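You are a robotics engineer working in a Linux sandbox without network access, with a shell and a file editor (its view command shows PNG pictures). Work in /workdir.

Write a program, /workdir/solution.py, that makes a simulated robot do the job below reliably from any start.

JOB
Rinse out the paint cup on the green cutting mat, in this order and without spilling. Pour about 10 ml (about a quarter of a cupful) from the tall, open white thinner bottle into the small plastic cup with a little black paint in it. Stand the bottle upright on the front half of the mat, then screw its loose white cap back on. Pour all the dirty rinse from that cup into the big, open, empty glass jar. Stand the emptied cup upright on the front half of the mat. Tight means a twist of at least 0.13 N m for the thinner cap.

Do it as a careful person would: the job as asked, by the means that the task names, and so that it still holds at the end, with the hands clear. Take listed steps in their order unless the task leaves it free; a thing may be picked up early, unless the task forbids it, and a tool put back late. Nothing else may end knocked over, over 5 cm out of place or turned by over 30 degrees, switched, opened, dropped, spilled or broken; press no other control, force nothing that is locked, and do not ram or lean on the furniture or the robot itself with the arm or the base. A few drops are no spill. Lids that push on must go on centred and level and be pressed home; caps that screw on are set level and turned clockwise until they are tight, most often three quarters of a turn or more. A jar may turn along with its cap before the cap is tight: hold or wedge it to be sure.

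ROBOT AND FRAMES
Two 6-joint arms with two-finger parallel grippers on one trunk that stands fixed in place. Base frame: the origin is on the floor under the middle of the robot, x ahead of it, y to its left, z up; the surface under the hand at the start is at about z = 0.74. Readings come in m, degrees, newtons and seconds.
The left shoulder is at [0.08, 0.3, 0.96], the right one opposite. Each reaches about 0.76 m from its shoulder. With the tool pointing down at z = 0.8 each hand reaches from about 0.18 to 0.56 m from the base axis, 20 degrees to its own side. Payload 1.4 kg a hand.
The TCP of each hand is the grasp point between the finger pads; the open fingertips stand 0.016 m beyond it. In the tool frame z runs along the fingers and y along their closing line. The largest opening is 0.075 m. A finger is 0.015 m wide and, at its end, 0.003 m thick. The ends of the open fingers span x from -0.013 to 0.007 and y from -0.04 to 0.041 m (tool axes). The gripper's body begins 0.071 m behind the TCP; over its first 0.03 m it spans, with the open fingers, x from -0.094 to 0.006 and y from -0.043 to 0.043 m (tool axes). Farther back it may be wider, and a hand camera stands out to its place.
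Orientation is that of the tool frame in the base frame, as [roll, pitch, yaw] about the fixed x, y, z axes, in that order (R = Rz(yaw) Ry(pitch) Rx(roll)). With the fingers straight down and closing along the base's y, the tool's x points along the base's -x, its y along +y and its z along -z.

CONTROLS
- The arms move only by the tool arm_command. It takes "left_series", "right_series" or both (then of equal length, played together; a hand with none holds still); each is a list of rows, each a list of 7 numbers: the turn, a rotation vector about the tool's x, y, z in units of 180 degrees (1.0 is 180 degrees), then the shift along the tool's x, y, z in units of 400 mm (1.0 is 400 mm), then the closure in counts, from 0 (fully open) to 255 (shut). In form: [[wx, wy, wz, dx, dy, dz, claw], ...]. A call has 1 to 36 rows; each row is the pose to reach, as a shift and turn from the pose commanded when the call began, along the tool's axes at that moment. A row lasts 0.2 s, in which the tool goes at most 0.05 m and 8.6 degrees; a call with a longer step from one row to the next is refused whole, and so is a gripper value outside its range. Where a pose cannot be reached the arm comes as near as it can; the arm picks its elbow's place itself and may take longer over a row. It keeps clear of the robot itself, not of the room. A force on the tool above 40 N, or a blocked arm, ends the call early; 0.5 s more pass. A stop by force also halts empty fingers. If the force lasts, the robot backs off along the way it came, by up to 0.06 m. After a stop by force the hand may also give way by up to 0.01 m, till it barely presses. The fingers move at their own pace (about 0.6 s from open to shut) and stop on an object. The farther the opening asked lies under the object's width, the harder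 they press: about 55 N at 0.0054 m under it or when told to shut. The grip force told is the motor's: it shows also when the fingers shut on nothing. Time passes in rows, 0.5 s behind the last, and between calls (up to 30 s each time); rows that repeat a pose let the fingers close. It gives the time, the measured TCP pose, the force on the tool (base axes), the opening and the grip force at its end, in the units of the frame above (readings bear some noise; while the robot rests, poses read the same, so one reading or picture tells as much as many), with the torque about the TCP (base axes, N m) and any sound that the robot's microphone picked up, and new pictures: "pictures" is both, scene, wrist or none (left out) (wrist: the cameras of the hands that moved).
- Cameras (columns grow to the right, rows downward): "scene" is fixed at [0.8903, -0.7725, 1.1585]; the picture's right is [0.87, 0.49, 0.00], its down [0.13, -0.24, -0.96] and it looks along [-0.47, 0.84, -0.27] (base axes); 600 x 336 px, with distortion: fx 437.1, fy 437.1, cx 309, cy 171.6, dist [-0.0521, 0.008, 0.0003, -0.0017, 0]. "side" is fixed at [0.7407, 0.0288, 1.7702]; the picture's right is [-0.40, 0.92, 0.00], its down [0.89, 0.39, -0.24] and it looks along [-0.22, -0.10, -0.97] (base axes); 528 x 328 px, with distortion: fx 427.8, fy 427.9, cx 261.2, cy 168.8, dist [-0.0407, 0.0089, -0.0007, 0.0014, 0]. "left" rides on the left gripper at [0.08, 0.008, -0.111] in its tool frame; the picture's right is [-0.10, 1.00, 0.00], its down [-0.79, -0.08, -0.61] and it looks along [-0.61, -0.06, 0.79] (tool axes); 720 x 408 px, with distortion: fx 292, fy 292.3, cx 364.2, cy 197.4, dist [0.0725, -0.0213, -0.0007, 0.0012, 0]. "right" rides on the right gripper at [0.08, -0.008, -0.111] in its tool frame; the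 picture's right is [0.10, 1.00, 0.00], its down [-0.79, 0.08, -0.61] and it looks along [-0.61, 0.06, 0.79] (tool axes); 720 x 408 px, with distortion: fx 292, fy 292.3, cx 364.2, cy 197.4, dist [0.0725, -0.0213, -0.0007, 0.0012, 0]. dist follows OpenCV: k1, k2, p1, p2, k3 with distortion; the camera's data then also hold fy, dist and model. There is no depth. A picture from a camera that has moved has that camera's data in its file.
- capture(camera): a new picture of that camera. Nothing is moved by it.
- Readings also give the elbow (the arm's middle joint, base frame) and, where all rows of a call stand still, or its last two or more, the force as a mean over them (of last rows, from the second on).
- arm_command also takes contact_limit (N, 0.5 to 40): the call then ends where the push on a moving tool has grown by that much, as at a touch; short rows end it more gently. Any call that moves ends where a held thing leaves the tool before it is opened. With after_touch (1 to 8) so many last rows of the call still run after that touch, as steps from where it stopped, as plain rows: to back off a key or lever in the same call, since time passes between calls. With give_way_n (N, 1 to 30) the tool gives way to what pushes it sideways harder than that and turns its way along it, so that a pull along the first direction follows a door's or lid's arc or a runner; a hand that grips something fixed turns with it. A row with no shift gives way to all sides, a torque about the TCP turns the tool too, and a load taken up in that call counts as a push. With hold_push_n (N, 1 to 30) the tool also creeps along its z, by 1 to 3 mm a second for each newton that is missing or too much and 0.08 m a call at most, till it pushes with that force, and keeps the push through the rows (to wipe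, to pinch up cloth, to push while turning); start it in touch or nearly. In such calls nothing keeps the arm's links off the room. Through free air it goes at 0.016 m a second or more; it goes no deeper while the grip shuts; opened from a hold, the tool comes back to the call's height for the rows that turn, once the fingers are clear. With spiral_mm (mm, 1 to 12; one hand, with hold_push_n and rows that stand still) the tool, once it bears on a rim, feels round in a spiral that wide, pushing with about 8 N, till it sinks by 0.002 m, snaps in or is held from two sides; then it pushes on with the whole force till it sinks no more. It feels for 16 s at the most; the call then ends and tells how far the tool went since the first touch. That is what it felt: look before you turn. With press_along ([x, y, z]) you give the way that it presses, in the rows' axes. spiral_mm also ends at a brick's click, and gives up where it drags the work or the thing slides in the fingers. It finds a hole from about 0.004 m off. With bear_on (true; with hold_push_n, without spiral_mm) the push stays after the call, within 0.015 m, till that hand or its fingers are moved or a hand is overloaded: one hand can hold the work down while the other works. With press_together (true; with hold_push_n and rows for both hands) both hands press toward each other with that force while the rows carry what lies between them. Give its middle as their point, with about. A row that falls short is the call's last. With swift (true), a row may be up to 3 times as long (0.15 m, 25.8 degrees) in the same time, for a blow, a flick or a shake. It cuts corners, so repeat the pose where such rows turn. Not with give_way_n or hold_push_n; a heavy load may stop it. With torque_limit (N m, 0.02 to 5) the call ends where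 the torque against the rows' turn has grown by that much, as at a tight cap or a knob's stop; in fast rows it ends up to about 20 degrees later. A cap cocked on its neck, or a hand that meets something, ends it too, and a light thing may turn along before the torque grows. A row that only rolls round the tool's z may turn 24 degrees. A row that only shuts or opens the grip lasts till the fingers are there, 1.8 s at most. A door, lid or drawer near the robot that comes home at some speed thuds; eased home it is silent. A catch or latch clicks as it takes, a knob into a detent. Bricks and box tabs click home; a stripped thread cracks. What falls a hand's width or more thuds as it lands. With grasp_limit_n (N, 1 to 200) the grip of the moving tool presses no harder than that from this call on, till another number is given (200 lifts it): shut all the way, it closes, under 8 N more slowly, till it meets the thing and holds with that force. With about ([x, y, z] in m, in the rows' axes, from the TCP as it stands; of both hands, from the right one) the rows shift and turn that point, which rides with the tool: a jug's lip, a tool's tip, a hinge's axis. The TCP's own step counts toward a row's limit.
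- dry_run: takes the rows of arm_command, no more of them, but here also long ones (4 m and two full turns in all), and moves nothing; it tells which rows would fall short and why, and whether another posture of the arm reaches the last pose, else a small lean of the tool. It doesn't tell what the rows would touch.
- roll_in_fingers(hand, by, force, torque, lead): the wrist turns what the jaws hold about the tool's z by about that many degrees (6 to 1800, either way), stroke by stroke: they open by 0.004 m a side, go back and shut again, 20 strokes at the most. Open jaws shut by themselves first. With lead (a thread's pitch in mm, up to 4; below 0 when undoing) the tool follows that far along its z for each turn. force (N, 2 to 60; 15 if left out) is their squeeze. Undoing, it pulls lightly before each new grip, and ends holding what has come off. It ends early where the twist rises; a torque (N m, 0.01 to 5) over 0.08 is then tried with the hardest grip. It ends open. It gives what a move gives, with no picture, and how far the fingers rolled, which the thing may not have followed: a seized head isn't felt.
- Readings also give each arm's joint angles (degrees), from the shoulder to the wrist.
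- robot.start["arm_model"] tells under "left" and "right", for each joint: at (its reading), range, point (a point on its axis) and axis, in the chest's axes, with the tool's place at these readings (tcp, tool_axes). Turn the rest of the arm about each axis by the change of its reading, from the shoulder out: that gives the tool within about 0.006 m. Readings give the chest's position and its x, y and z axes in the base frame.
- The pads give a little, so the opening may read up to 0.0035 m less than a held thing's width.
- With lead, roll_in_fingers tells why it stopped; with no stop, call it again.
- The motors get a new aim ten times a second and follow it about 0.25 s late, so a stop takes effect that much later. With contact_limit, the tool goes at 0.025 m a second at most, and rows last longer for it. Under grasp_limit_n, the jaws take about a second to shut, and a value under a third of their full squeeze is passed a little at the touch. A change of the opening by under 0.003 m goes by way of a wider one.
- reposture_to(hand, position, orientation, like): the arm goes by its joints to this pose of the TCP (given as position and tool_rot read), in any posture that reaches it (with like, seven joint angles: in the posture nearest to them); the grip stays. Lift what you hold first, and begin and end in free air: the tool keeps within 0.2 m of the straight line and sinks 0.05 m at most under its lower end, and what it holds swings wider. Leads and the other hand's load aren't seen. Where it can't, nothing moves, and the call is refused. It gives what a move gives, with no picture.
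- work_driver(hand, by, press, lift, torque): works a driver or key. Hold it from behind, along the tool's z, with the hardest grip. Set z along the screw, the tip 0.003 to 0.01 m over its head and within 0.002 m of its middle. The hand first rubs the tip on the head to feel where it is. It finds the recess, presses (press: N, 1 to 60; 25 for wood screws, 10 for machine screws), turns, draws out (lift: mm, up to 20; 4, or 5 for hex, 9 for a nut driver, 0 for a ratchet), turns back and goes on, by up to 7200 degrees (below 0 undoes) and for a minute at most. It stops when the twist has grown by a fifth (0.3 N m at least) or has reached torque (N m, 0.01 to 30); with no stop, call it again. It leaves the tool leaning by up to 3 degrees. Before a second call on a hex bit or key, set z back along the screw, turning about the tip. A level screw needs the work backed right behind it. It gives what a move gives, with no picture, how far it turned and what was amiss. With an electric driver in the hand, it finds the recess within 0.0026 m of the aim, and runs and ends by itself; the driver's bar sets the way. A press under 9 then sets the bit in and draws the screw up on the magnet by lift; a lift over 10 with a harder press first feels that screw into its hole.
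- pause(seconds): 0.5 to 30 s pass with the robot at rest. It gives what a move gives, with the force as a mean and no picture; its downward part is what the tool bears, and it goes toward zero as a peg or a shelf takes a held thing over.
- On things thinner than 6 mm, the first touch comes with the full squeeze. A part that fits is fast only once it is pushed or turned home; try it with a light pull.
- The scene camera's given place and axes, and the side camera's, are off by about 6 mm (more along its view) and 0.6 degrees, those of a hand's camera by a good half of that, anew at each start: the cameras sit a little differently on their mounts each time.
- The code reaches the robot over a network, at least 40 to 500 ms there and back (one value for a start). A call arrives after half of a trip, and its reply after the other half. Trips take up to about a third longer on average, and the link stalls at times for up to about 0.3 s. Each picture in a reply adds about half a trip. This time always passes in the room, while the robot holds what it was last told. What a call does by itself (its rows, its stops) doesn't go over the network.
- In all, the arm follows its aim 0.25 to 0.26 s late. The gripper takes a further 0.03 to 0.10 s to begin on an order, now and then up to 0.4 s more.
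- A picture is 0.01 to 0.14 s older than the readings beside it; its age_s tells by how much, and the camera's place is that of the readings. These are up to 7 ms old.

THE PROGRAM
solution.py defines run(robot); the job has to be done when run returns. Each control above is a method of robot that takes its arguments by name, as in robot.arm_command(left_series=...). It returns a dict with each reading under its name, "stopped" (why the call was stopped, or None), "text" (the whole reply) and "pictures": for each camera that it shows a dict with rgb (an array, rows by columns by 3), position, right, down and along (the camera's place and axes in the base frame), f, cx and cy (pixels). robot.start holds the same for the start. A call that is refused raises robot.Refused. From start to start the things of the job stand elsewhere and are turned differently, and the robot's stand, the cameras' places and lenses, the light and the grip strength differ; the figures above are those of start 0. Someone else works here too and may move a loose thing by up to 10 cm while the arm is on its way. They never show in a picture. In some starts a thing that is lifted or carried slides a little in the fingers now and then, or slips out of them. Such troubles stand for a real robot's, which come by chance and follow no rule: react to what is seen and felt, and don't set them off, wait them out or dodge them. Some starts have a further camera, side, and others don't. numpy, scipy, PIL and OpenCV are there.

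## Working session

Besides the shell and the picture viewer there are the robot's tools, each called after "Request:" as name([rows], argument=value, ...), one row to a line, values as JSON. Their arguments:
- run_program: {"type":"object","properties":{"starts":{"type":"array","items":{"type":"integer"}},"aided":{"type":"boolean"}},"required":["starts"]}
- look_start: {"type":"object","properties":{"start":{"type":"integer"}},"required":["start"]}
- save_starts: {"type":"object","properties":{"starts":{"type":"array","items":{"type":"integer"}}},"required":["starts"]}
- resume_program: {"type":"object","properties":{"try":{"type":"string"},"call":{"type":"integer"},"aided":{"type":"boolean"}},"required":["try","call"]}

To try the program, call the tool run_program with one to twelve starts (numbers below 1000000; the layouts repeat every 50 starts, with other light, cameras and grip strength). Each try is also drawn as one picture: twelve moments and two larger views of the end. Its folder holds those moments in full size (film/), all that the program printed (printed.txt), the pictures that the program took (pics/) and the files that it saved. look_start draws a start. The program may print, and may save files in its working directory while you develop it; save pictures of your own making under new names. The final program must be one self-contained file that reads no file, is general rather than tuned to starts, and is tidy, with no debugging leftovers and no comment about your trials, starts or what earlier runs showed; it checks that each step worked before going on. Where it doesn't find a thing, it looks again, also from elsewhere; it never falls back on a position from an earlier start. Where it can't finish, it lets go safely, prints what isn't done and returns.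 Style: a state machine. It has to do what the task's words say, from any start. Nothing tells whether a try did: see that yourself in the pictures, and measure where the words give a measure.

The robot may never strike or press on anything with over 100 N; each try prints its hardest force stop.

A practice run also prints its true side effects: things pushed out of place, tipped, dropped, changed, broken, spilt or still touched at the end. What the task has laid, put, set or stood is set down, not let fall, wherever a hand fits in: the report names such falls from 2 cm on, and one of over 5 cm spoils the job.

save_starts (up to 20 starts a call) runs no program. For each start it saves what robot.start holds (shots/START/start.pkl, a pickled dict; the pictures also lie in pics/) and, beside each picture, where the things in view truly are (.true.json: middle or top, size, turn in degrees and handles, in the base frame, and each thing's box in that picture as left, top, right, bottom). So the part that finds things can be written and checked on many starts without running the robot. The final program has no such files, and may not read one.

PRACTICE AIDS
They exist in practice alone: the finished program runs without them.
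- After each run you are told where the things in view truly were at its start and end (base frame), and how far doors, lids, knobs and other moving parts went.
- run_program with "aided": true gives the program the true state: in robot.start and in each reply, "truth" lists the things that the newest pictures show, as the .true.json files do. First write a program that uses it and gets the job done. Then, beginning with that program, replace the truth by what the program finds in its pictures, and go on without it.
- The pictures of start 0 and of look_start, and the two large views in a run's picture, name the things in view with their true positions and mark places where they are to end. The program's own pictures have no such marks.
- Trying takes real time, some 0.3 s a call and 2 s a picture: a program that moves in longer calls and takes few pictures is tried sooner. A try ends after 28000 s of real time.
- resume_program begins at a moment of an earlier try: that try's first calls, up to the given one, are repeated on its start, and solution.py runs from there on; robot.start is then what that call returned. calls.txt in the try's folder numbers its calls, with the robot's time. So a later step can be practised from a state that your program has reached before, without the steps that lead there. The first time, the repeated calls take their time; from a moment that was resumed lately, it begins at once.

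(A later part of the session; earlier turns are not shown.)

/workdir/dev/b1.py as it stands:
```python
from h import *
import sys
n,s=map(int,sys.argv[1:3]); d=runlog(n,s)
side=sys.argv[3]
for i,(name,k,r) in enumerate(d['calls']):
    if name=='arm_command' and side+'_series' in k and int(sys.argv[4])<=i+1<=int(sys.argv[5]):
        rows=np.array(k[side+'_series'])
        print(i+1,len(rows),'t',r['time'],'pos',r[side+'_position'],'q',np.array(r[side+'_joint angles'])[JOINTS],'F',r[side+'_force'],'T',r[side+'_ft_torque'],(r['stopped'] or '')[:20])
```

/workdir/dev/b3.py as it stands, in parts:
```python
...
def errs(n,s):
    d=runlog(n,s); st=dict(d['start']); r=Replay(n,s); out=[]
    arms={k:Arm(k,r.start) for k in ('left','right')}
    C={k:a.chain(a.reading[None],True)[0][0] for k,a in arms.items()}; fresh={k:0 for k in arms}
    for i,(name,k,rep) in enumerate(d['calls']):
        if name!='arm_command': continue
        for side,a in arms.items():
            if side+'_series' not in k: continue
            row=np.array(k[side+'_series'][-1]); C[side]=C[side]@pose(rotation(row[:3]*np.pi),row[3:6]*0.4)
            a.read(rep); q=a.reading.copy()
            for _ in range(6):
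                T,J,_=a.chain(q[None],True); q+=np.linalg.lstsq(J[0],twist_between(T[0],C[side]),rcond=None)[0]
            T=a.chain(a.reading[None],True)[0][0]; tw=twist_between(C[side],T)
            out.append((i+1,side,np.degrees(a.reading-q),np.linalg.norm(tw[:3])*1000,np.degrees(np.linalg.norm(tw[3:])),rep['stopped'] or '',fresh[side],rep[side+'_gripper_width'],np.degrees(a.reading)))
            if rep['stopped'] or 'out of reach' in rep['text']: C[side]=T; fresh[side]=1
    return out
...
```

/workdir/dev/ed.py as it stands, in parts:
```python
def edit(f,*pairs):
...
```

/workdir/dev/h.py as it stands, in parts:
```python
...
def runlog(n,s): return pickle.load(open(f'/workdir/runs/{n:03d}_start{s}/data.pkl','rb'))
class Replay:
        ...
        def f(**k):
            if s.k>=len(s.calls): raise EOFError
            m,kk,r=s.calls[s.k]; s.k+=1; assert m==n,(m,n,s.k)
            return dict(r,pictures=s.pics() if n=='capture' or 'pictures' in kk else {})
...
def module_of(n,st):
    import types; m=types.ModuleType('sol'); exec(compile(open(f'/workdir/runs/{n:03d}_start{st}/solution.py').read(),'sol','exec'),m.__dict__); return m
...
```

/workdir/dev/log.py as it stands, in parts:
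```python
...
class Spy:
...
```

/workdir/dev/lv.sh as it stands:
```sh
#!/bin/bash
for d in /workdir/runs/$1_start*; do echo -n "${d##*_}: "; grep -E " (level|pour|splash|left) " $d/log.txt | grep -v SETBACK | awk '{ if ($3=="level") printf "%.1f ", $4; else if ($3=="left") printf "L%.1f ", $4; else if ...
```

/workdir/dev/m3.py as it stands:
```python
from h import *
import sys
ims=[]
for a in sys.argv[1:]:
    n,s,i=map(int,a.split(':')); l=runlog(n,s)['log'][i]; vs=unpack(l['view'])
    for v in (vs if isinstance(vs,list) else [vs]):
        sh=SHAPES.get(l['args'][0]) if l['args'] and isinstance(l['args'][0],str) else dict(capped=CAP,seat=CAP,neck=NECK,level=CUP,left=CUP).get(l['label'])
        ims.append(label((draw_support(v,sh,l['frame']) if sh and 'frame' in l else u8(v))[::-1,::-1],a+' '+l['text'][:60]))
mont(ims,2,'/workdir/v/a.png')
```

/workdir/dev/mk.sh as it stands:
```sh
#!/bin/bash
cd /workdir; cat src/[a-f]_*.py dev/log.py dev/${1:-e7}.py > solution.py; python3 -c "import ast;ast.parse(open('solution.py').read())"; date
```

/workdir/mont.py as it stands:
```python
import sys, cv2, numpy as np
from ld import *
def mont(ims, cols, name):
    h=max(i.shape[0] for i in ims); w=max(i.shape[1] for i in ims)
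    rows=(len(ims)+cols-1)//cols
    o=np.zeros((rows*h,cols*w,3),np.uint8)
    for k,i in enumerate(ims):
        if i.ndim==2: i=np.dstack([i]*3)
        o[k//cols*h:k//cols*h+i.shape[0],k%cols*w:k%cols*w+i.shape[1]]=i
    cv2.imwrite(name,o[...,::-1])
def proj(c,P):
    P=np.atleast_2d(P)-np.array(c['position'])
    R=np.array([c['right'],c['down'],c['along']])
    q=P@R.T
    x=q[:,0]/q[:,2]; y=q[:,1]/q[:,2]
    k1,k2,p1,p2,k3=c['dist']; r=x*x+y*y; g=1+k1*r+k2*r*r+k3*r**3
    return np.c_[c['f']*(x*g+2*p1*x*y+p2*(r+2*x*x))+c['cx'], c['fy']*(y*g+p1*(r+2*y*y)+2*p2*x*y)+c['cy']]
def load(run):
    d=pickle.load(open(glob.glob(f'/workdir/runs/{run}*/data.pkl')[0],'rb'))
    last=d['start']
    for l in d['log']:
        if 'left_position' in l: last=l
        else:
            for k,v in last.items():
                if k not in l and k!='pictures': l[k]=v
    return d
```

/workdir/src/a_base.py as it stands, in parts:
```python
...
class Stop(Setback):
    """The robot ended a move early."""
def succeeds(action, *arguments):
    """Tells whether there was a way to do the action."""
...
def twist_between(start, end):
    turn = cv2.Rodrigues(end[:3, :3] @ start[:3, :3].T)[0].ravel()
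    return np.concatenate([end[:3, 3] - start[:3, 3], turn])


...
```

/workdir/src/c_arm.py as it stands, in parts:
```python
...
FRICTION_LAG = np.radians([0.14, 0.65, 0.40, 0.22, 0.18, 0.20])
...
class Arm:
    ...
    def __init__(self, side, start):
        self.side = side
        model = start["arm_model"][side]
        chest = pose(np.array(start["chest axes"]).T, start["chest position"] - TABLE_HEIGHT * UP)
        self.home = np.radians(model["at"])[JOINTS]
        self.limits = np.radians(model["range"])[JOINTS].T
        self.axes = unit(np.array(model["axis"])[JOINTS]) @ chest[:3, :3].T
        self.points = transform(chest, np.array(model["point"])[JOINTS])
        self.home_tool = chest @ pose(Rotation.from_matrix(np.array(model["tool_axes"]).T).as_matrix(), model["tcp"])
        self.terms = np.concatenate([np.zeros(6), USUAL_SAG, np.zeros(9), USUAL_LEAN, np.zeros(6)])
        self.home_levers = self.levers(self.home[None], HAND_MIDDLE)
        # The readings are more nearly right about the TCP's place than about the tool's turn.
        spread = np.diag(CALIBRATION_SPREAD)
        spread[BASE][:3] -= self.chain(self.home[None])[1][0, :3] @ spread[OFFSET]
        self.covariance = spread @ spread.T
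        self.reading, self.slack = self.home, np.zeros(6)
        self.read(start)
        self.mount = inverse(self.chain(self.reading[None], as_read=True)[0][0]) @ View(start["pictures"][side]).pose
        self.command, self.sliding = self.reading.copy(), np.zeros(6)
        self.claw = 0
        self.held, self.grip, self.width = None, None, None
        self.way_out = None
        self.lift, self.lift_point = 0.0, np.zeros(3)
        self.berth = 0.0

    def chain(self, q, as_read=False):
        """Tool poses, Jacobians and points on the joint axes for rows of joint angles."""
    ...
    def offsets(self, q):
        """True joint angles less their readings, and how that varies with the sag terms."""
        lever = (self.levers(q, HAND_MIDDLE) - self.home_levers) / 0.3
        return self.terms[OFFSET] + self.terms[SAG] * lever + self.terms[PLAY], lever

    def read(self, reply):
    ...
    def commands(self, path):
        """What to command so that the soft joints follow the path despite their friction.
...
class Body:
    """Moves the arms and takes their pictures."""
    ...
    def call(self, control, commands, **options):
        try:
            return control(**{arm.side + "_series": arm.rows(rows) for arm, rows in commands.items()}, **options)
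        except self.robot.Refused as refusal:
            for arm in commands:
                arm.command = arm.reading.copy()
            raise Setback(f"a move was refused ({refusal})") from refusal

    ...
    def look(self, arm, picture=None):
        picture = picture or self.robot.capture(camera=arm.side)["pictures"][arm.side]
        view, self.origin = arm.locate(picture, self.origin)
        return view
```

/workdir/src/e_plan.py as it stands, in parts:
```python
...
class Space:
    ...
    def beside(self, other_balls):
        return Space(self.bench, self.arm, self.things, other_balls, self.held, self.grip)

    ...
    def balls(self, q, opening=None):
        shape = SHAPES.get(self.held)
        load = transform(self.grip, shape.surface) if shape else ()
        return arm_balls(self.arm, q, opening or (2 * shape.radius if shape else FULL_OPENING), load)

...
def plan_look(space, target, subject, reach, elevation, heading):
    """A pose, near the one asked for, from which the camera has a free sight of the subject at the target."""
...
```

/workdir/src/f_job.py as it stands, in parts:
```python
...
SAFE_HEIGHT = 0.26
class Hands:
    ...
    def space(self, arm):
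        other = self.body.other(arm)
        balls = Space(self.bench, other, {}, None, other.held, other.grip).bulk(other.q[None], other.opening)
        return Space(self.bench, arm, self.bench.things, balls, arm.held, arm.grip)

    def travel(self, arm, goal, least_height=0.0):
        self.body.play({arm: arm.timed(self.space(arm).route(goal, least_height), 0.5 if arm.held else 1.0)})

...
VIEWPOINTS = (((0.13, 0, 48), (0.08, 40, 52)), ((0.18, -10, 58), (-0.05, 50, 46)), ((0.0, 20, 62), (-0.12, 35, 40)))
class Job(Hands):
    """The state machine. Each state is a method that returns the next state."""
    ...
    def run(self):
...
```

```bash
cd /workdir/dev && cat > b4.py <<'EOF'
from h import *
import sys
n,s=45,625
m=module_of(n,s); r=Replay(n,s); m.note=lambda *a,**k:None; m.print=lambda *a:None
old=m.Body.rehearse
def reh(self,commands):
    try: return old(self,commands)
    except m.Setback:
        import traceback
        for arm,rows in commands.items():
            q=rows+arm.offsets(rows)[0]; sp=j.space(arm); c,rad=sp.balls(q); oc,orad=sp.other_balls
            g=(np.linalg.norm(c[:,:,None]-oc,axis=-1)-orad-rad[:,None])
            k=np.unravel_index(g.argmin(),g.shape)
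            print(r.k,[f.name for f in traceback.extract_stack()][3:-1],r.calls[r.k-1][2]['text'][:230].replace('\n',' / '),(g.min((1,2))*1000).round(),k,g.shape)
        raise
m.Body.rehearse=reh
olds=m.Body.send
def send(self,commands,**o):
    try: return olds(self,commands,**o)
    finally:
        for arm,rows in commands.items():
            if arm.side=='right':
                print('   ',r.k,'true-read deg',np.degrees(np.linalg.norm(twist_between(arm.chain(arm.reading[None],True)[0][0],arm.tool)[3:])).round(1)) if r.k in (27,70,92,141) else 0
m.Body.send=send
j=m.Job(m.Spy(r))
try: j.run()
except EOFError: pass
EOF
python3 b4.py; cat ../src/a_base.py | head -60
```

```text
    27 true-read deg 11.1
43 ['travel', 'play'] left hand would fall short: row 6, 7, 8, 9, 10, 11, 12, 13, 14, 15, 16, 17, 18 (row 6: the arm would meet the other arm; short by 0.005 m and 8.0 degrees; no clear posture reaches the last pose from here; it does with the tool tur [38. 37. 35. 32. 31. 32. 32. 31. 29. 28. 26. 25. 25. 26. 28. 28. 29. 30.] (np.int64(12), np.int64(42), np.int64(270)) (18, 100, 280)
47 ['travel', 'play'] left hand would fall short: row 9, 10, 11 (row 9: the arm would meet the other arm; short by 0.009 m and 1.0 degrees; no clear posture reaches the last pose from here; it does with the tool turned by [-14.0, -24.0, 10.0] degrees a [220. 198. 163. 129.  98.  73.  59.  57.  48.  34.  26.] (np.int64(10), np.int64(9), np.int64(269)) (11, 100, 280)
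49 ['travel', 'play'] left hand would fall short: row 15, 16 (row 15: the arm would meet the other arm; short by 0.006 m and 1.0 degrees; no clear posture reaches the last pose from here; it does with the tool turned by [-12.0, -6.0, -7.0] degrees abou [226. 220. 209. 197. 181. 162. 144. 125. 108.  92.  78.  68.  54.  42.  38.  38.] (np.int64(15), np.int64(53), np.int64(267)) (16, 100, 280)
54 ['travel', 'play'] left hand would fall short: row 5, 6, 7, 8, 9, 10, 11, 12, 13, 14, 15, 16, 17 (row 5: the arm would meet the other arm; short by 0.008 m and 7.0 degrees; another posture of the arm reaches the last pose) [38. 36. 35. 35. 38. 43. 46. 46. 44. 44. 45. 47. 48. 49. 52. 54. 55.] (np.int64(2), np.int64(53), np.int64(267)) (17, 100, 280)
    70 true-read deg 10.2
    92 true-read deg 11.0
    141 true-read deg 11.1
146 ['travel', 'play'] left hand would fall short: row 6, 7, 8, 9, 10, 11, 12, 13 (row 6: the arm would meet the other arm; short by 0.0 m and 4.0 degrees; another posture of the arm reaches the last pose) [38. 40. 44. 42. 42. 43. 45. 47. 48. 49. 52. 52. 53.] (np.int64(0), np.int64(53), np.int64(267)) (13, 100, 280)
"""Rinse out a paint cup: pour thinner into it, cap the bottle, empty the cup into the jar.

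Places are given in the mat's frame: its axes follow the printed grid, x and y are close to
those of the robot's base, and z is the height over the mat. Every picture from a hand camera
is located on that grid, which also calibrates the arm. The things are solids of revolution
and are found by their outlines. Lengths are in metres; angles are in degrees, except for
joint angles and rotation vectors, which are in radians.
"""
import heapq
import itertools
from collections import Counter, namedtuple

import cv2
import numpy as np
from scipy import ndimage
from scipy.spatial import cKDTree
from scipy.spatial.transform import Rotation

TABLE_HEIGHT = 0.742
GRID_PITCH = 0.0254
UP = np.array([0.0, 0.0, 1.0])


class Setback(Exception):
    """A step did not work; the state machine decides how to go on."""


class Stop(Setback):
    """The robot ended a move early."""


def succeeds(action, *arguments):
    """Tells whether there was a way to do the action."""
    try:
        action(*arguments)
    except Stop:
        raise
    except Setback:
        return False
    return True


# --------------------------------------------------------------------------- geometry

def rotation(vector):
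    return cv2.Rodrigues(np.asarray(vector, float).reshape(3, 1))[0]


def rotation_vector(matrix):
    return Rotation.from_matrix(matrix).as_rotvec()


def about_y(degrees):
    return rotation([0, np.radians(degrees), 0])


def about_z(degrees):
    return rotation([0, 0, np.radians(degrees)])
```

```bash
cd /workdir && for d in runs/027_* runs/045_*; do echo -n "${d##*start}:"; grep " tilting 8" $d/log.txt | awk '{ if (m==""||$5<m) m=$5 } END { printf "%.0f ", m}'; done; echo; grep -h "out of reach" runs/04*/calls.txt | head -3; python3 - <<'EOF'
import sys; sys.path.insert(0,'/workdir/dev')
from h import *
import re, collections
c=collections.Counter()
for n,ss in ((45,(421,549,622,625,628,632,634,635,639,642,646,647)),(27,(504,513,519,523,526,530,537,541))):
    for s in ss:
        for name,k,r in runlog(n,s)['calls']:
            if name=='arm_command':
                t=r['text'].split('chest axes')[1].split('\n',1)[1:] 
                t=re.sub(r'-?\d+(\.\d+)?','N',' / '.join(l for l in ''.join(t).split('\n') if not l.startswith('stops so far')))
                c[t[:200]]+=1
for k,v in c.most_common(): print(v,k)
EOF
```

```text
421:30 504:27 513:28 519:27 523:31 526:29 530:28 537:33 541:33 549:30 421:25 549:27 622:34 625:33 628:29 632:25 634:24 635:28 639:26 642:22 646:26 647:26 
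2551 
38 stopped in row N (right hand): the torque grew by the amount asked; the commanded pose is now the measured one
8 stopped in row N (right hand): the arm was blocked; the commanded pose is now the measured one
1 stopped in row N (right hand): the held thing left the tool; the commanded pose is now the measured one
```

```bash
cd /workdir/dev && cat > x.py <<'EOF'
from ed import edit
edit('c',('        """Sends rows of joint commands; raises Stop if','    def play(self','''        """Sends rows of joint commands; raises Stop if the robot does not play them out.

        After its last row, an arm that merely sags may be told as blocked. It has then arrived all the same.
        """
        reply = self.call(self.robot.arm_command, commands, **options)
        for arm in self.arms:
            arm.read(reply)
        stop, failures = reply["stopped"], []
        for arm, rows in commands.items():
            arm.command = np.array(rows[-1])
            if stop or f"{arm.side} hand out of reach" in reply["text"]:
                played = not stop or "blocked" in stop and f"row {len(rows)} " in stop
                if not played or np.abs(arm.commands(arm.q[None]) - rows[-1]).max() > np.radians(3):
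                    failures.append(stop or f"the {arm.side} arm fell short")
                arm.command = arm.reading + (0 if stop else FRICTION_LAG * arm.sliding)
        if failures:
            raise Stop(failures[0])
        return reply

    def play(self'''),
("            arm.command += learn * np.clip(","            arm.command += (0 if reply[\"stopped\"] else learn) * np.clip("))
edit('f',('''            views.append(self.look(arm))
            for each in VIEWPOINTS[(''','''            views.append(self.look(arm))
            centres, radii = self.space(arm).other_balls
            for each in VIEWPOINTS[('''),
('''                if choice := plan_look(self.space(arm), target, None, *outlook):
                    self.travel(arm, choice.value, SAFE_HEIGHT)
''','''                choice = plan_look(self.space(arm).beside((centres, radii + 0.04)), target, None, *outlook)
                if choice and succeeds(self.travel, arm, choice.value, SAFE_HEIGHT):
'''),
("VIEWPOINTS[(self.setbacks - bool(self.body.origin is not None)) % len(VIEWPOINTS)]","VIEWPOINTS[(self.setbacks - (self.body.origin is not None)) % len(VIEWPOINTS)]"))
EOF
python3 x.py; cat ed.py; grep -n -A24 "def send" ../src/c_arm.py; cd ..; dev/mk.sh
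```

```text
def edit(f,*pairs):
    p='/workdir/'+f if '/' in f else __import__('glob').glob(f'/workdir/src/{f}_*.py')[0]; s=open(p).read()
    for pr in pairs:
        if len(pr)==2:
            assert pr[0] in s,('missing',pr[0][:60]); s=s.replace(*pr)
        else:
            i=s.index(pr[0]); j=s.index(pr[1],i+1) if pr[1] else len(s); s=s[:i]+pr[2]+s[j:]
    open(p,'w').write(s)
267:    def send(self, commands, **options):
268-        """Sends rows of joint commands; raises Stop if the robot does not play them out.
269-
270-        After its last row, an arm that merely sags may be told as blocked. It has then arrived all the same.
271-        """
272-        reply = self.call(self.robot.arm_command, commands, **options)
273-        for arm in self.arms:
274-            arm.read(reply)
275-        stop, failures = reply["stopped"], []
276-        for arm, rows in commands.items():
277-            arm.command = np.array(rows[-1])
278-            if stop or f"{arm.side} hand out of reach" in reply["text"]:
279-                played = not stop or "blocked" in stop and f"row {len(rows)} " in stop
280-                if not played or np.abs(arm.commands(arm.q[None]) - rows[-1]).max() > np.radians(3):
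281-                    failures.append(stop or f"the {arm.side} arm fell short")
282-                arm.command = arm.reading + (0 if stop else FRICTION_LAG * arm.sliding)
283-        if failures:
284-            raise Stop(failures[0])
285-        return reply
286-
287-    def play(self    def play(self, paths, learn=0.5, rest=0, **options):
288-        """Plays timed paths. The share learn of a miss at their end is made up for from then on."""
289-        count = max(map(len, paths.values())) + rest
290-        paths = {arm: np.pad(path, ((0, count - len(path)), (0, 0)), "edge") for arm, path in paths.items()}
291-        commands = {arm: arm.commands(path) for arm, path in paths.items()}
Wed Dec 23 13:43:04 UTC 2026Traceback (most recent call last):
  File "<string>", line 1, in <module>
    import ast;ast.parse(open('solution.py').read())
               ~~~~~~~~~^^^^^^^^^^^^^^^^^^^^^^^^^^^^
    return compile(source, filename, mode, flags,
                   _feature_version=feature_version, optimize=optimize)
  File "<unknown>", line 819
    def play(self    def play(self, paths, learn=0.5, rest=0, **options):
                     ^^^
SyntaxError: invalid syntax
```

```bash
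cd /workdir/dev && cat > x.py <<'EOF'
from ed import edit
edit('c',("    def play(self    def play(self,","    def play(self,"),
('''        for first in range(0, count, 36):
            part = {arm: rows[first:first + 36] for''','''        for first in range(0, max(1, count - 1), MOST_ROWS - 1):
            part = {arm: rows[first:first + MOST_ROWS] for'''),
("JOINTS = [0, 1, 3, 4, 5, 6]\n","JOINTS = [0, 1, 3, 4, 5, 6]\nMOST_ROWS = 36\n"))
edit('f',("(self.setbacks - (self.body.origin is not None))","(self.setbacks - 1)"))
EOF
python3 x.py; cd ..; dev/mk.sh
```

```text
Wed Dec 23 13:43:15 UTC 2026
```

Request:
run_program(starts=[625,648])

```text
start 625: the program ran to its end; ended at 919 s after 546 calls; force stops 1, the hardest at 40 N; side effects: none; picture: runs/046_start625/film.png
truly, at the start (base frame, m): thinner bottle middle [0.651, -0.006, 0.831], turned 115.0 degrees; paint cup middle [0.516, 0.158, 0.761], turned 0.0 degrees; green cutting mat top [0.54, -0.1, 0.742], turned -90.0 degrees; waste jar middle [0.462, -0.192, 0.788], turned -178.0 degrees; spare airbrush middle [0.548, -0.418, 0.82], turned 162.0 degrees; spare airbrush middle [0.516, 0.452, 0.829], turned -68.0 degrees; spare airbrush holder middle [0.517, 0.438, 0.793], turned -90.0 degrees; pipette middle [0.535, -0.143, 0.746], turned 88.0 degrees; spare airbrush middle [0.595, -0.418, 0.82], turned 162.0 degrees; airbrush cup lid middle [0.464, 0.098, 0.745], turned -90.0 degrees; bottle cap middle [0.622, 0.414, 0.868], turned -90.0 degrees; water bottle middle [0.622, 0.414, 0.807], turned -90.0 degrees; cotton wad middle [0.625, -0.256, 0.75]; spare airbrush middle [0.646, -0.418, 0.82], turned 162.0 degrees; paint cap middle [0.677, -0.361, 0.788], turned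 -142.0 degrees; bottle cap middle [0.65, 0.465, 0.908], turned -82.0 degrees
truly, at the end (base frame, m): thinner bottle middle [0.46, 0.023, 0.831], turned 130.0 degrees; paint cup middle [0.603, -0.171, 0.761], turned -58.0 degrees; green cutting mat top [0.54, -0.1, 0.742], turned -90.0 degrees; waste jar middle [0.462, -0.192, 0.788], turned -178.0 degrees; spare airbrush middle [0.516, 0.452, 0.829], turned -68.0 degrees; thinner cap middle [0.46, 0.023, 0.915], turned 16.0 degrees; spare airbrush holder middle [0.517, 0.438, 0.793], turned -90.0 degrees; bottle cap middle [0.622, 0.414, 0.868], turned -90.0 degrees; bottle cap middle [0.65, 0.465, 0.908], turned -82.0 degrees; airbrush cup lid middle [0.464, 0.098, 0.745], turned -90.0 degrees; water bottle middle [0.622, 0.414, 0.807], turned -90.0 degrees; spare airbrush middle [0.548, -0.418, 0.82], turned 162.0 degrees; acrylic thinner bottle middle [0.65, 0.465, 0.827], turned -82.0 degrees; spare airbrush middle [0.595, -0.418, 0.82], turned 162.0 degrees
truly, parts that move: pipette bulb slides from 0 (shut) to 5 (open) mm: -0 at the start, -0 to -0 on the way, -0 at the end; red clamp lever turns from 0 (shut) to 40 (open) degrees: -0 at the start, -0 to -0 on the way, -0 at the end; grey clamp lever turns from 0 (shut) to 40 (open) degrees: -0 at the start, -0 to -0 on the way, -0 at the end; silver stick's clip lever turns from 0 (shut) to 20 (open) degrees: -0 at the start, -0 to -0 on the way, -0 at the end; beige stick's clip lever turns from 0 (shut) to 20 (open) degrees: -0 at the start, -0 to -0 on the way, -0 at the end; grey clamp lever turns from 0 (shut) to 40 (open) degrees: -0 at the start, -0 to -0 on the way, -0 at the end; grey clamp lever turns from 0 (shut) to 40 (open) degrees: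 -0 at the start, -0 to -0 on the way, -0 at the end; grey clamp lever turns from 0 (shut) to 40 (open) degrees: -0 at the start, -0 to -0 on the way, -0 at the end
take_bottle: stopped in row 10 (right hand): the held thing left the tool; the commanded pose is now the measured one
inspect: the spare cup is no longer where it stood
recover: stopped in row 6 (right hand): the force on the tool passed its limit at 40 N (the readings are from after the stop); the commanded pose is now the measured one
inspect: the cup is no longer where it stood
inspect: the spare cup is no longer where it stood
inspect: the cup is no longer where it stood
inspect: the cup is no longer where it stood
inspect: the spare cup is no longer where it stood
inspect: the cup is no longer where it stood
inspect: the cup is no longer where it stood
inspect: the spare cup is no longer where it stood
inspect: the cup is no longer where it stood
All steps are done.

start 648: the program ran to its end; ended at 445 s after 282 calls; force stops 0; side effects: none; picture: runs/046_start648/film.png
truly, at the start (base frame, m): thinner bottle middle [0.643, -0.067, 0.831], turned -134.0 degrees; paint cup middle [0.526, 0.067, 0.761], turned 63.0 degrees; green cutting mat top [0.54, -0.15, 0.742], turned -90.0 degrees; waste jar middle [0.454, -0.22, 0.788], turned -93.0 degrees; spare airbrush middle [0.516, 0.402, 0.829], turned -68.0 degrees; spare airbrush holder middle [0.517, 0.388, 0.793], turned -90.0 degrees; pipette bulb middle [0.533, -0.252, 0.754], slid to -0.0 (shut 0.0, open 0.005); pipette middle [0.535, -0.193, 0.746], turned 88.0 degrees; bottle cap middle [0.622, 0.364, 0.868], turned -90.0 degrees; spare airbrush middle [0.548, -0.468, 0.82], turned 162.0 degrees; water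 bottle middle [0.622, 0.364, 0.807], turned -90.0 degrees; cotton wad middle [0.625, -0.306, 0.75]; spare airbrush middle [0.595, -0.468, 0.82], turned 162.0 degrees; bottle cap middle [0.65, 0.415, 0.908], turned -82.0 degrees; thinner cap middle [0.59, -0.14, 0.75], turned -90.0 degrees; acrylic thinner bottle middle [0.65, 0.415, 0.827], turned -82.0 degrees
truly, at the end (base frame, m): thinner bottle middle [0.459, -0.047, 0.831], turned -144.0 degrees; paint cup middle [0.469, -0.328, 0.761], turned 74.0 degrees; green cutting mat top [0.54, -0.15, 0.742], turned -90.0 degrees; waste jar middle [0.454, -0.22, 0.788], turned -93.0 degrees; spare airbrush middle [0.516, 0.402, 0.829], turned -68.0 degrees; thinner cap middle [0.459, -0.047, 0.915], turned -30.0 degrees; spare airbrush holder middle [0.517, 0.388, 0.793], turned -90.0 degrees; bottle cap middle [0.622, 0.364, 0.868], turned -90.0 degrees; spare airbrush middle [0.548, -0.468, 0.82], turned 162.0 degrees; pipette bulb middle [0.533, -0.252, 0.754], slid to -0.0 (shut 0.0, open 0.005); bottle cap middle [0.65, 0.415, 0.908], turned -82.0 degrees; pipette middle [0.535, -0.193, 0.746], turned 88.0 degrees; spare airbrush middle [0.595, -0.468, 0.82], turned 162.0 degrees; water bottle middle [0.622, 0.364, 0.807], turned -90.0 degrees; acrylic thinner bottle middle [0.65, 0.415, 0.827], turned -82.0 degrees; airbrush cup lid middle [0.464, 0.048, 0.745], turned -90.0 degrees
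truly, parts that move: pipette bulb slides from 0 (shut) to 5 (open) mm: -0 at the start, -0 to -0 on the way, -0 at the end; beige stick's clip lever turns from 0 (shut) to 20 (open) degrees: -0 at the start, -0 to -0 on the way, -0 at the end; red clamp lever turns from 0 (shut) to 40 (open) degrees: -0 at the start, -0 to -0 on the way, -0 at the end; grey clamp lever turns from 0 (shut) to 40 (open) degrees: -0 at the start, -0 to -0 on the way, -0 at the end; silver stick's clip lever turns from 0 (shut) to 20 (open) degrees: -0 at the start, -0 to -0 on the way, -0 at the end; grey clamp lever turns from 0 (shut) to 40 (open) degrees: -0 at the start, -0 to -0 on the way, -0 at the end; grey clamp lever turns from 0 (shut) to 40 (open) degrees: -0 at the start, -0 to -0 on the way, -0 at the end; grey clamp lever turns from 0 (shut) to 40 (open) degrees: -0 at the start, -0 to -0 on the way, -0 at the end
All steps are done.
```

```bash
cd /workdir && dev/lv.sh 046 | cut -c1-300; grep -n "site cup" -A75 runs/046_start625/log.txt | cut -d- -f2- | grep -v "STATE" | cut -c1-190
```

```text
start625: L4.0 |h135 s-60 p19 r19| 3.6 [83.6]3.0 [84.0]3.1 [84.4]3.2 [84.8]5.9 [84.9]7.5 [85.0]9.0 [85.1]11.1 [85.1]11.4 [85.1]12.6 [85.1]15.0 L14.8 L14.7 
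start648: L3.7 |h-136 s60 p18 r13| 3.8 [83.6]3.6 [84.0]3.4 [84.4]3.1 [84.8]3.7 [85.2]4.0 [85.5]6.0 [85.6]7.0 [85.8]9.3 [85.8]11.6 [85.7]12.5 [85.7]13.6 L13.3 L13.2 L0.0 
174.0]
184 c320 grip cup 0.63 40.30 [-0.2 -1.0 -0.7 0.5 -1.9 -0.6] [0.63 0.63 0.63]
185 c322 down [1.3 -0.0 8.5] 0.68 [-3.6 -1.7 1.8]
186 c324 down [2.3 1.5 1.2] 0.62 [-0.3 1.3 1.8]
187 c326 down [1.4 1.1 -1.7] 0.44 [-1.0 0.6 2.8]
188 c330 confirm cup True 0.76 [-3.2 1.2 -0.2]
190 c335 vanished spare cup
191 c335 SETBACK the spare cup is no longer where it stood
193 c337 SETBACK stopped in row 6 (right hand): the force on the tool passed its limit at 40 N (the readings are from after the stop); the commanded pose is now the measured one
196 c357 things jar [462.8 -192.2] bottle [460.9 22.2] cup [603.2 -171.5] spare cup [527.2 -5.1]
198 c360 vanished cup
199 c360 SETBACK the cup is no longer where it stood
202 c380 things jar [462.7 -192.5] bottle [460.7 22.3] spare cup [527.4 -5.1] cup [603.4 -171.7]
204 c383 vanished spare cup
205 c383 SETBACK the spare cup is no longer where it stood
208 c403 things jar [462.9 -192.1] bottle [461.1 22.4] cup [603.5 -171.5]
210 c406 vanished cup
211 c406 SETBACK the cup is no longer where it stood
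214 c426 things jar [462.9 -192.1] bottle [460.8 22.2] cup [603.2 -171.4] spare cup [527.2 -5.0]
216 c429 vanished cup
217 c429 SETBACK the cup is no longer where it stood
220 c449 things jar [462.8 -192.5] bottle [460.7 22.3] spare cup [527.3 -5.2] cup [603.3 -171.7]
222 c452 vanished spare cup
223 c452 SETBACK the spare cup is no longer where it stood
226 c472 things jar [462.9 -192.1] bottle [461.1 22.3] cup [603.5 -171.5]
228 c475 vanished cup
229 c475 SETBACK the cup is no longer where it stood
232 c495 things jar [462.9 -192.0] bottle [460.9 22.1] cup [603.2 -171.4] spare cup [527.2 -5.0]
234 c498 vanished cup
235 c498 SETBACK the cup is no longer where it stood
238 c518 things jar [462.8 -192.5] bottle [460.7 22.4] spare cup [527.3 -5.2] cup [603.4 -171.7]
240 c521 vanished spare cup
241 c521 SETBACK the spare cup is no longer where it stood
244 c541 things jar [462.9 -192.1] bottle [461.1 22.3] cup [603.5 -171.5]
246 c544 vanished cup
247 c544 SETBACK the cup is no longer where it stood
```

```bash
cd /workdir && rm -f v/a.png && python3 dev/m3.py 46:625:190 46:625:198 46:625:204 46:625:210 && cd dev && python3 b1.py 46 625 right 328 362 | cut -c1-200
```

```text
329 8 t 543.1 pos [0.5637, -0.1261, 0.844] q [ 27.3  40.8  90.9  12.6 129.2  56.4] F [1.4, -0.8, -0.5] T [0.05, -0.06, 0.08] 
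332 18 t 547.5 pos [0.3043, -0.3222, 1.0817] q [-19.3 -25.1 106.4  68.2  57.1 -55.5] F [1.9, 0.1, 2.6] T [-0.01, 0.03, -0.01] 
334 15 t 551.4 pos [0.6133, -0.1469, 0.8646] q [16.  55.5 51.9 41.9 93.   4.4] F [-10.9, -4.0, -1.4] T [0.06, -0.08, 0.1] 
337 17 t 555.3 pos [0.6056, -0.1548, 0.9305] q [15.3 56.6 34.2 60.1 92.4  3.6] F [-10.6, -3.8, -3.2] T [0.06, -0.28, -0.02] stopped in row 6 (ri
339 14 t 560.5 pos [0.2958, -0.32, 1.085] q [-18.  -22.7 102.3  74.1  59.2 -55.9] F [4.0, 0.1, 3.6] T [-0.03, 0.16, -0.1] 
351 10 t 574.9 pos [0.4048, -0.0966, 1.0118] q [30.6 20.6 72.6 67.4 93.3 12.1] F [6.2, 2.1, 4.7] T [0.01, 0.13, 0.11] 
354 8 t 577.5 pos [0.361, -0.0451, 0.9781] q [ 41.8   3.9 105.5  34.8  95.8   8.1] F [-0.2, -2.6, 0.1] T [0.08, -0.02, 0.02] 
357 12 t 580.8 pos [0.3001, -0.3251, 1.0837] q [-19.2 -23.8 104.1  71.4  58.6 -57.2] F [0.6, -2.3, 2.2] T [-0.07, 0.0, 0.03] 
359 15 t 593.1 pos [0.6027, -0.1508, 0.8589] q [16.  54.5 54.5 42.4 93.1  4.2] F [-11.4, -4.8, -0.6] T [0.06, -0.08, 0.09] 
362 16 t 599.2 pos [0.2973, -0.3192, 1.0851] q [-18.8 -24.7 104.5  71.5  57.7 -55.5] F [1.0, -1.2, 3.4] T [0.02, 0.06, 0.01] 
```

View /workdir/v/a.png

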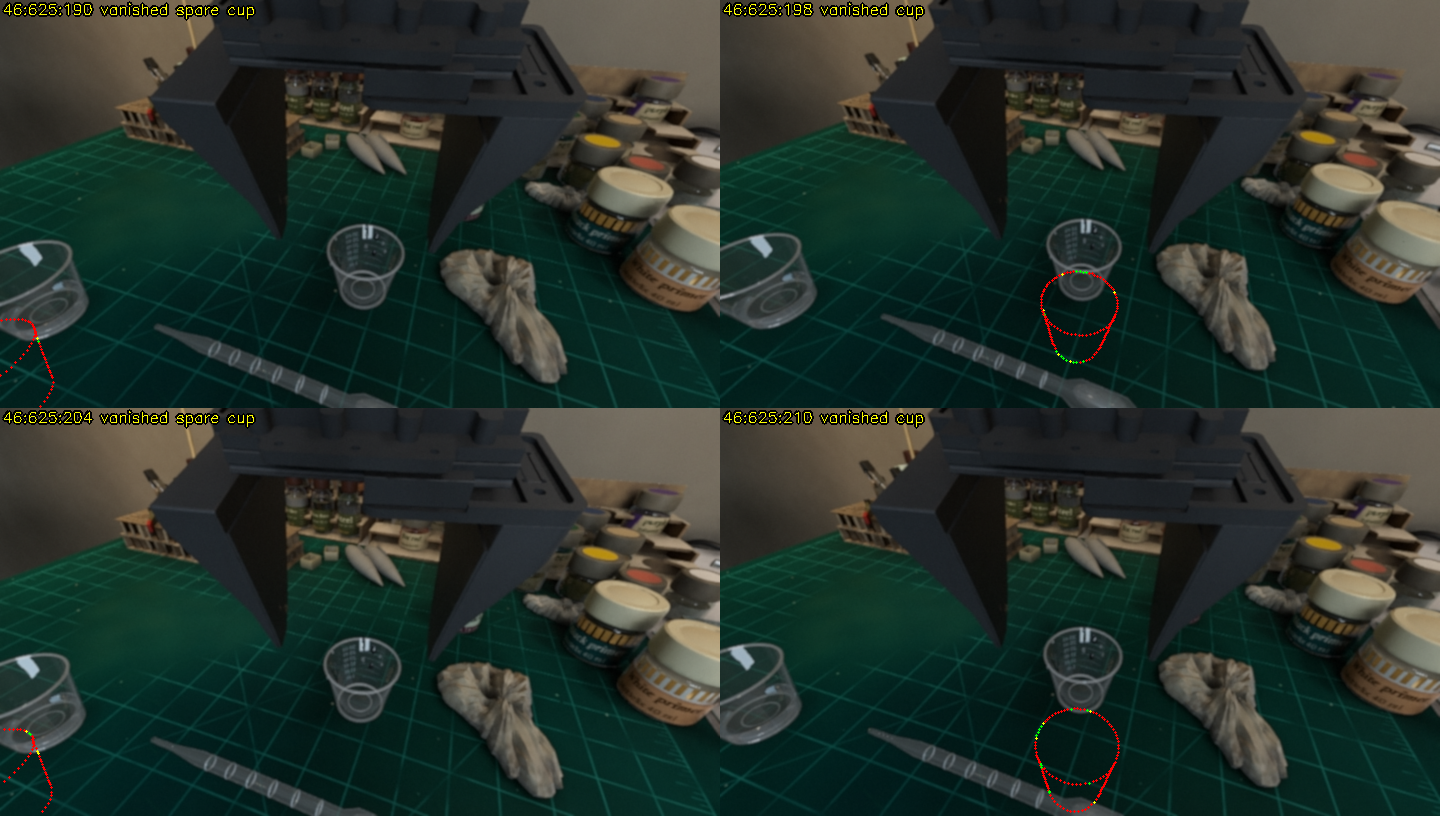

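```bash
cd /workdir/dev && grep -n "def locate_on_grid" -B75 -A62 ../src/b_vision.py | cut -d- -f2- | cut -c1-170
```

```text
        self.hand_mask = np.maximum(self.silhouette(transform(tool, fingers)),
                                    2 * self.silhouette(transform(tool, palm)))

    def obstruct(self, centres, radii):
        """Marks that nothing behind these balls can be seen."""
        depths = (centres - self.pose[:3, 3]) @ self.pose[:3, 2]
        pixels = np.clip(self.project(centres), -5000, 5000).round().astype(int).tolist()
        for k in np.argsort(-depths)[:np.sum(depths > 0.05)]:
            size = int(self.matrix[0, 0] * (radii[k] + 0.005) / depths[k])
            cv2.circle(self.free_depth, pixels[k], size, float(depths[k]), -1)

    def at(self, image, points):
        return self.sample(image, self.project(points))

    def sees(self, points):
        """Which of the points are in the picture and not behind a hand."""
        pixels = self.project(points)
        cover = self.sample(self.hand_mask, pixels, outside=2)
        if self.tool is None:
            return cover < 0.1
        between = np.abs((points - self.tool[:3, 3]) @ self.tool[:3, 1]) < self.opening / 2 + 0.002
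        depths = (points - self.pose[:3, 3]) @ self.pose[:3, 2]
        return (cover < np.where(between, 1.1, 0.1)) & (depths < self.sample(self.free_depth, pixels))


# --------------------------------------------------------------------------- the mat's grid

def grid_line_pixels(view):
    """Points on the mat's thin bright lines, with the lines' directions."""
    image = view.rgb[..., 1] + 0.5 * view.rgb[..., 2]
    ground = cv2.GaussianBlur(image, (0, 0), 4.0)
    gx, gy, xx, yy, xy = (ndimage.gaussian_filter(image, 1.1, order, truncate=5)
                          for order in ((0, 1), (1, 0), (0, 2), (2, 0), (1, 1)))
    root = np.hypot((xx - yy) / 2, xy)
    across, along = (xx + yy) / 2 - root, (xx + yy) / 2 + root
    angle = 0.5 * np.arctan2(2 * xy, xx - yy) + np.pi / 2
    nx, ny = np.cos(angle), np.sin(angle)
    step = -(gx * nx + gy * ny) / np.minimum(across, -1e-6)
    keep = ndimage.binary_erosion(view.mat, iterations=3)
    keep &= (-across > 0.02 * ground + 0.5) & (np.abs(along) < -0.4 * across) & (np.abs(step) < 0.55)
    rows, columns = np.nonzero(keep)
    pixels = np.column_stack([columns + (step * nx)[keep], rows + (step * ny)[keep]])
    return pixels, np.column_stack([-ny[keep], nx[keep]])


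def on_mat(camera, rays):
    lines = rays @ camera[:3, :3].T
    return camera[:2, 3] - lines[:, :2] * (camera[2, 3] / np.minimum(lines[:, 2:], -0.01))


def jacobian(function, x, step=1e-5):
    value = function(x)
    return value, np.stack([(function(x + step * e) - value) / step for e in np.eye(len(x))], -1)


def off_grid(lengths):
    return (lengths + GRID_PITCH / 2) % GRID_PITCH - GRID_PITCH / 2


def square_up(camera, pixels, tangents, rays):
    """Turns the camera until the stretches of line that it sees run along the x and y axes."""
    a, b = cKDTree(pixels).query_pairs(24, output_type="ndarray").T
    chords = pixels[b] - pixels[a]
    straightness = np.minimum(*(np.abs((unit(chords) * tangents[end]).sum(1)) for end in (a, b)))
    on_one_line = (np.linalg.norm(chords, axis=1) > 17) & (straightness > 0.987)
    planes = unit(np.cross(rays[a[on_one_line]], rays[b[on_one_line]]))
    for scale in np.repeat([0.08, 0.04, 0.02], 5):
        normals = planes @ camera[:3, :3].T
        axis = np.eye(3)[np.abs(normals[:, :2]).argmin(1)]
        miss, slope = (normals * axis).sum(1), np.cross(normals, axis)
        weighted = slope.T / (1 + (miss / scale) ** 2) ** 2
        camera = nudged(camera, np.r_[0, 0, 0, -np.linalg.solve(weighted @ slope + np.eye(3), weighted @ miss)])
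    return camera


149:def locate_on_grid(view, spread):
    """Fits the camera's pose to the grid, beginning at view.pose with the covariance spread.

    Gives the pose, its information matrix and the crossing of the grid that goes with the pose,
    or None where too little of the grid shows.
    """
    pixels, tangents = grid_line_pixels(view)
    if len(pixels) < 600:
        return None
    rays, ahead, beside = (view.rays(pixels + step) for step in (0, tangents, tangents[:, ::-1] * (1, -1)))
    uncalibrated = np.trace(spread[3:, 3:]) > np.radians(1.5) ** 2
    camera = square_up(view.pose, pixels, tangents, rays) if uncalibrated else view.pose
    places = on_mat(camera, rays)
    course = np.abs(unit(on_mat(camera, ahead) - places))
    family = np.eye(2, dtype=bool)[course.argmin(1)]
    pixel_size = np.abs(on_mat(camera, beside) - places)[family]
    keep = (course.min(1) < 0.25) & (pixel_size < 0.004) & (pixel_size > 1e-4) & (rays @ camera[2, :3] < -0.12)
    if family[keep].sum(0).min() < (200 if uncalibrated else 100):
        return None
    rays, family, pixel_size, offsets = rays[keep], family[keep], pixel_size[keep], places[keep] - camera[:2, 3]

    scales = 1 + np.linspace(-1, 1, 61) * (0.03 if uncalibrated else 0.008) / max(camera[2, 3], 0.03)
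    waves = np.array([[np.exp(2j * np.pi * scale * offsets[family[:, k], k] / GRID_PITCH).sum() for k in (0, 1)]
                      for scale in scales])
    best = np.abs(waves).sum(1).argmax()
    crossing = camera[:2, 3] + np.angle(waves[best]) / (2 * np.pi) * GRID_PITCH
    camera = shifted(camera, camera[2, 3] * (scales[best] - 1) * UP)

    prior = np.linalg.inv(9 * spread)
    trust = min(0.7, 1500 / len(rays))
    for scale in np.repeat([2.0, 1.0, 0.6], 3):
        lines, slope = jacobian(lambda twist: (on_mat(nudged(camera, twist), rays) - crossing)[family], np.zeros(6))
        miss = off_grid(lines) / pixel_size
        slope /= pixel_size[:, None]
        weighted = trust * slope.T / (1 + (miss / scale) ** 2) ** 2
        information = weighted @ slope
        pull = prior @ twist_between(camera, view.pose)
        camera = nudged(camera, np.linalg.solve(information + prior, pull - weighted @ miss))
    hits, by_chance = np.abs(miss) < 0.8, 1.6 * pixel_size / GRID_PITCH
    return (camera, information, crossing) if min(np.mean((hits - by_chance)[f]) for f in family.T) > 0.2 else None


# --------------------------------------------------------------------------- outlines

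BORDER, CREASE, LINE = range(3)
RING = np.array([direction(heading) for heading in range(0, 360, 30)])


class Shape:
    """A solid of revolution about z.

    profile holds (radius, z) from foot to top. Each ring is (radius, z, first, last, kind): an
    edge that shows from first to last degrees on either side of the direction to the camera.
    """

    def __init__(self, profile, rings, spacing):
        self.profile = np.array(profile) / 1000
        self.radius, self.height = self.profile.max(0)
        sides = []
        for a, b in zip(self.profile, self.profile[1:]):
            count = int(distance(a, b) / spacing + 0.5)
            sides += [(*(a + (b - a) * (k + 0.5) / count), *unit(b - a)) for k in range(count)]
        self.sides = np.array(sides)
```

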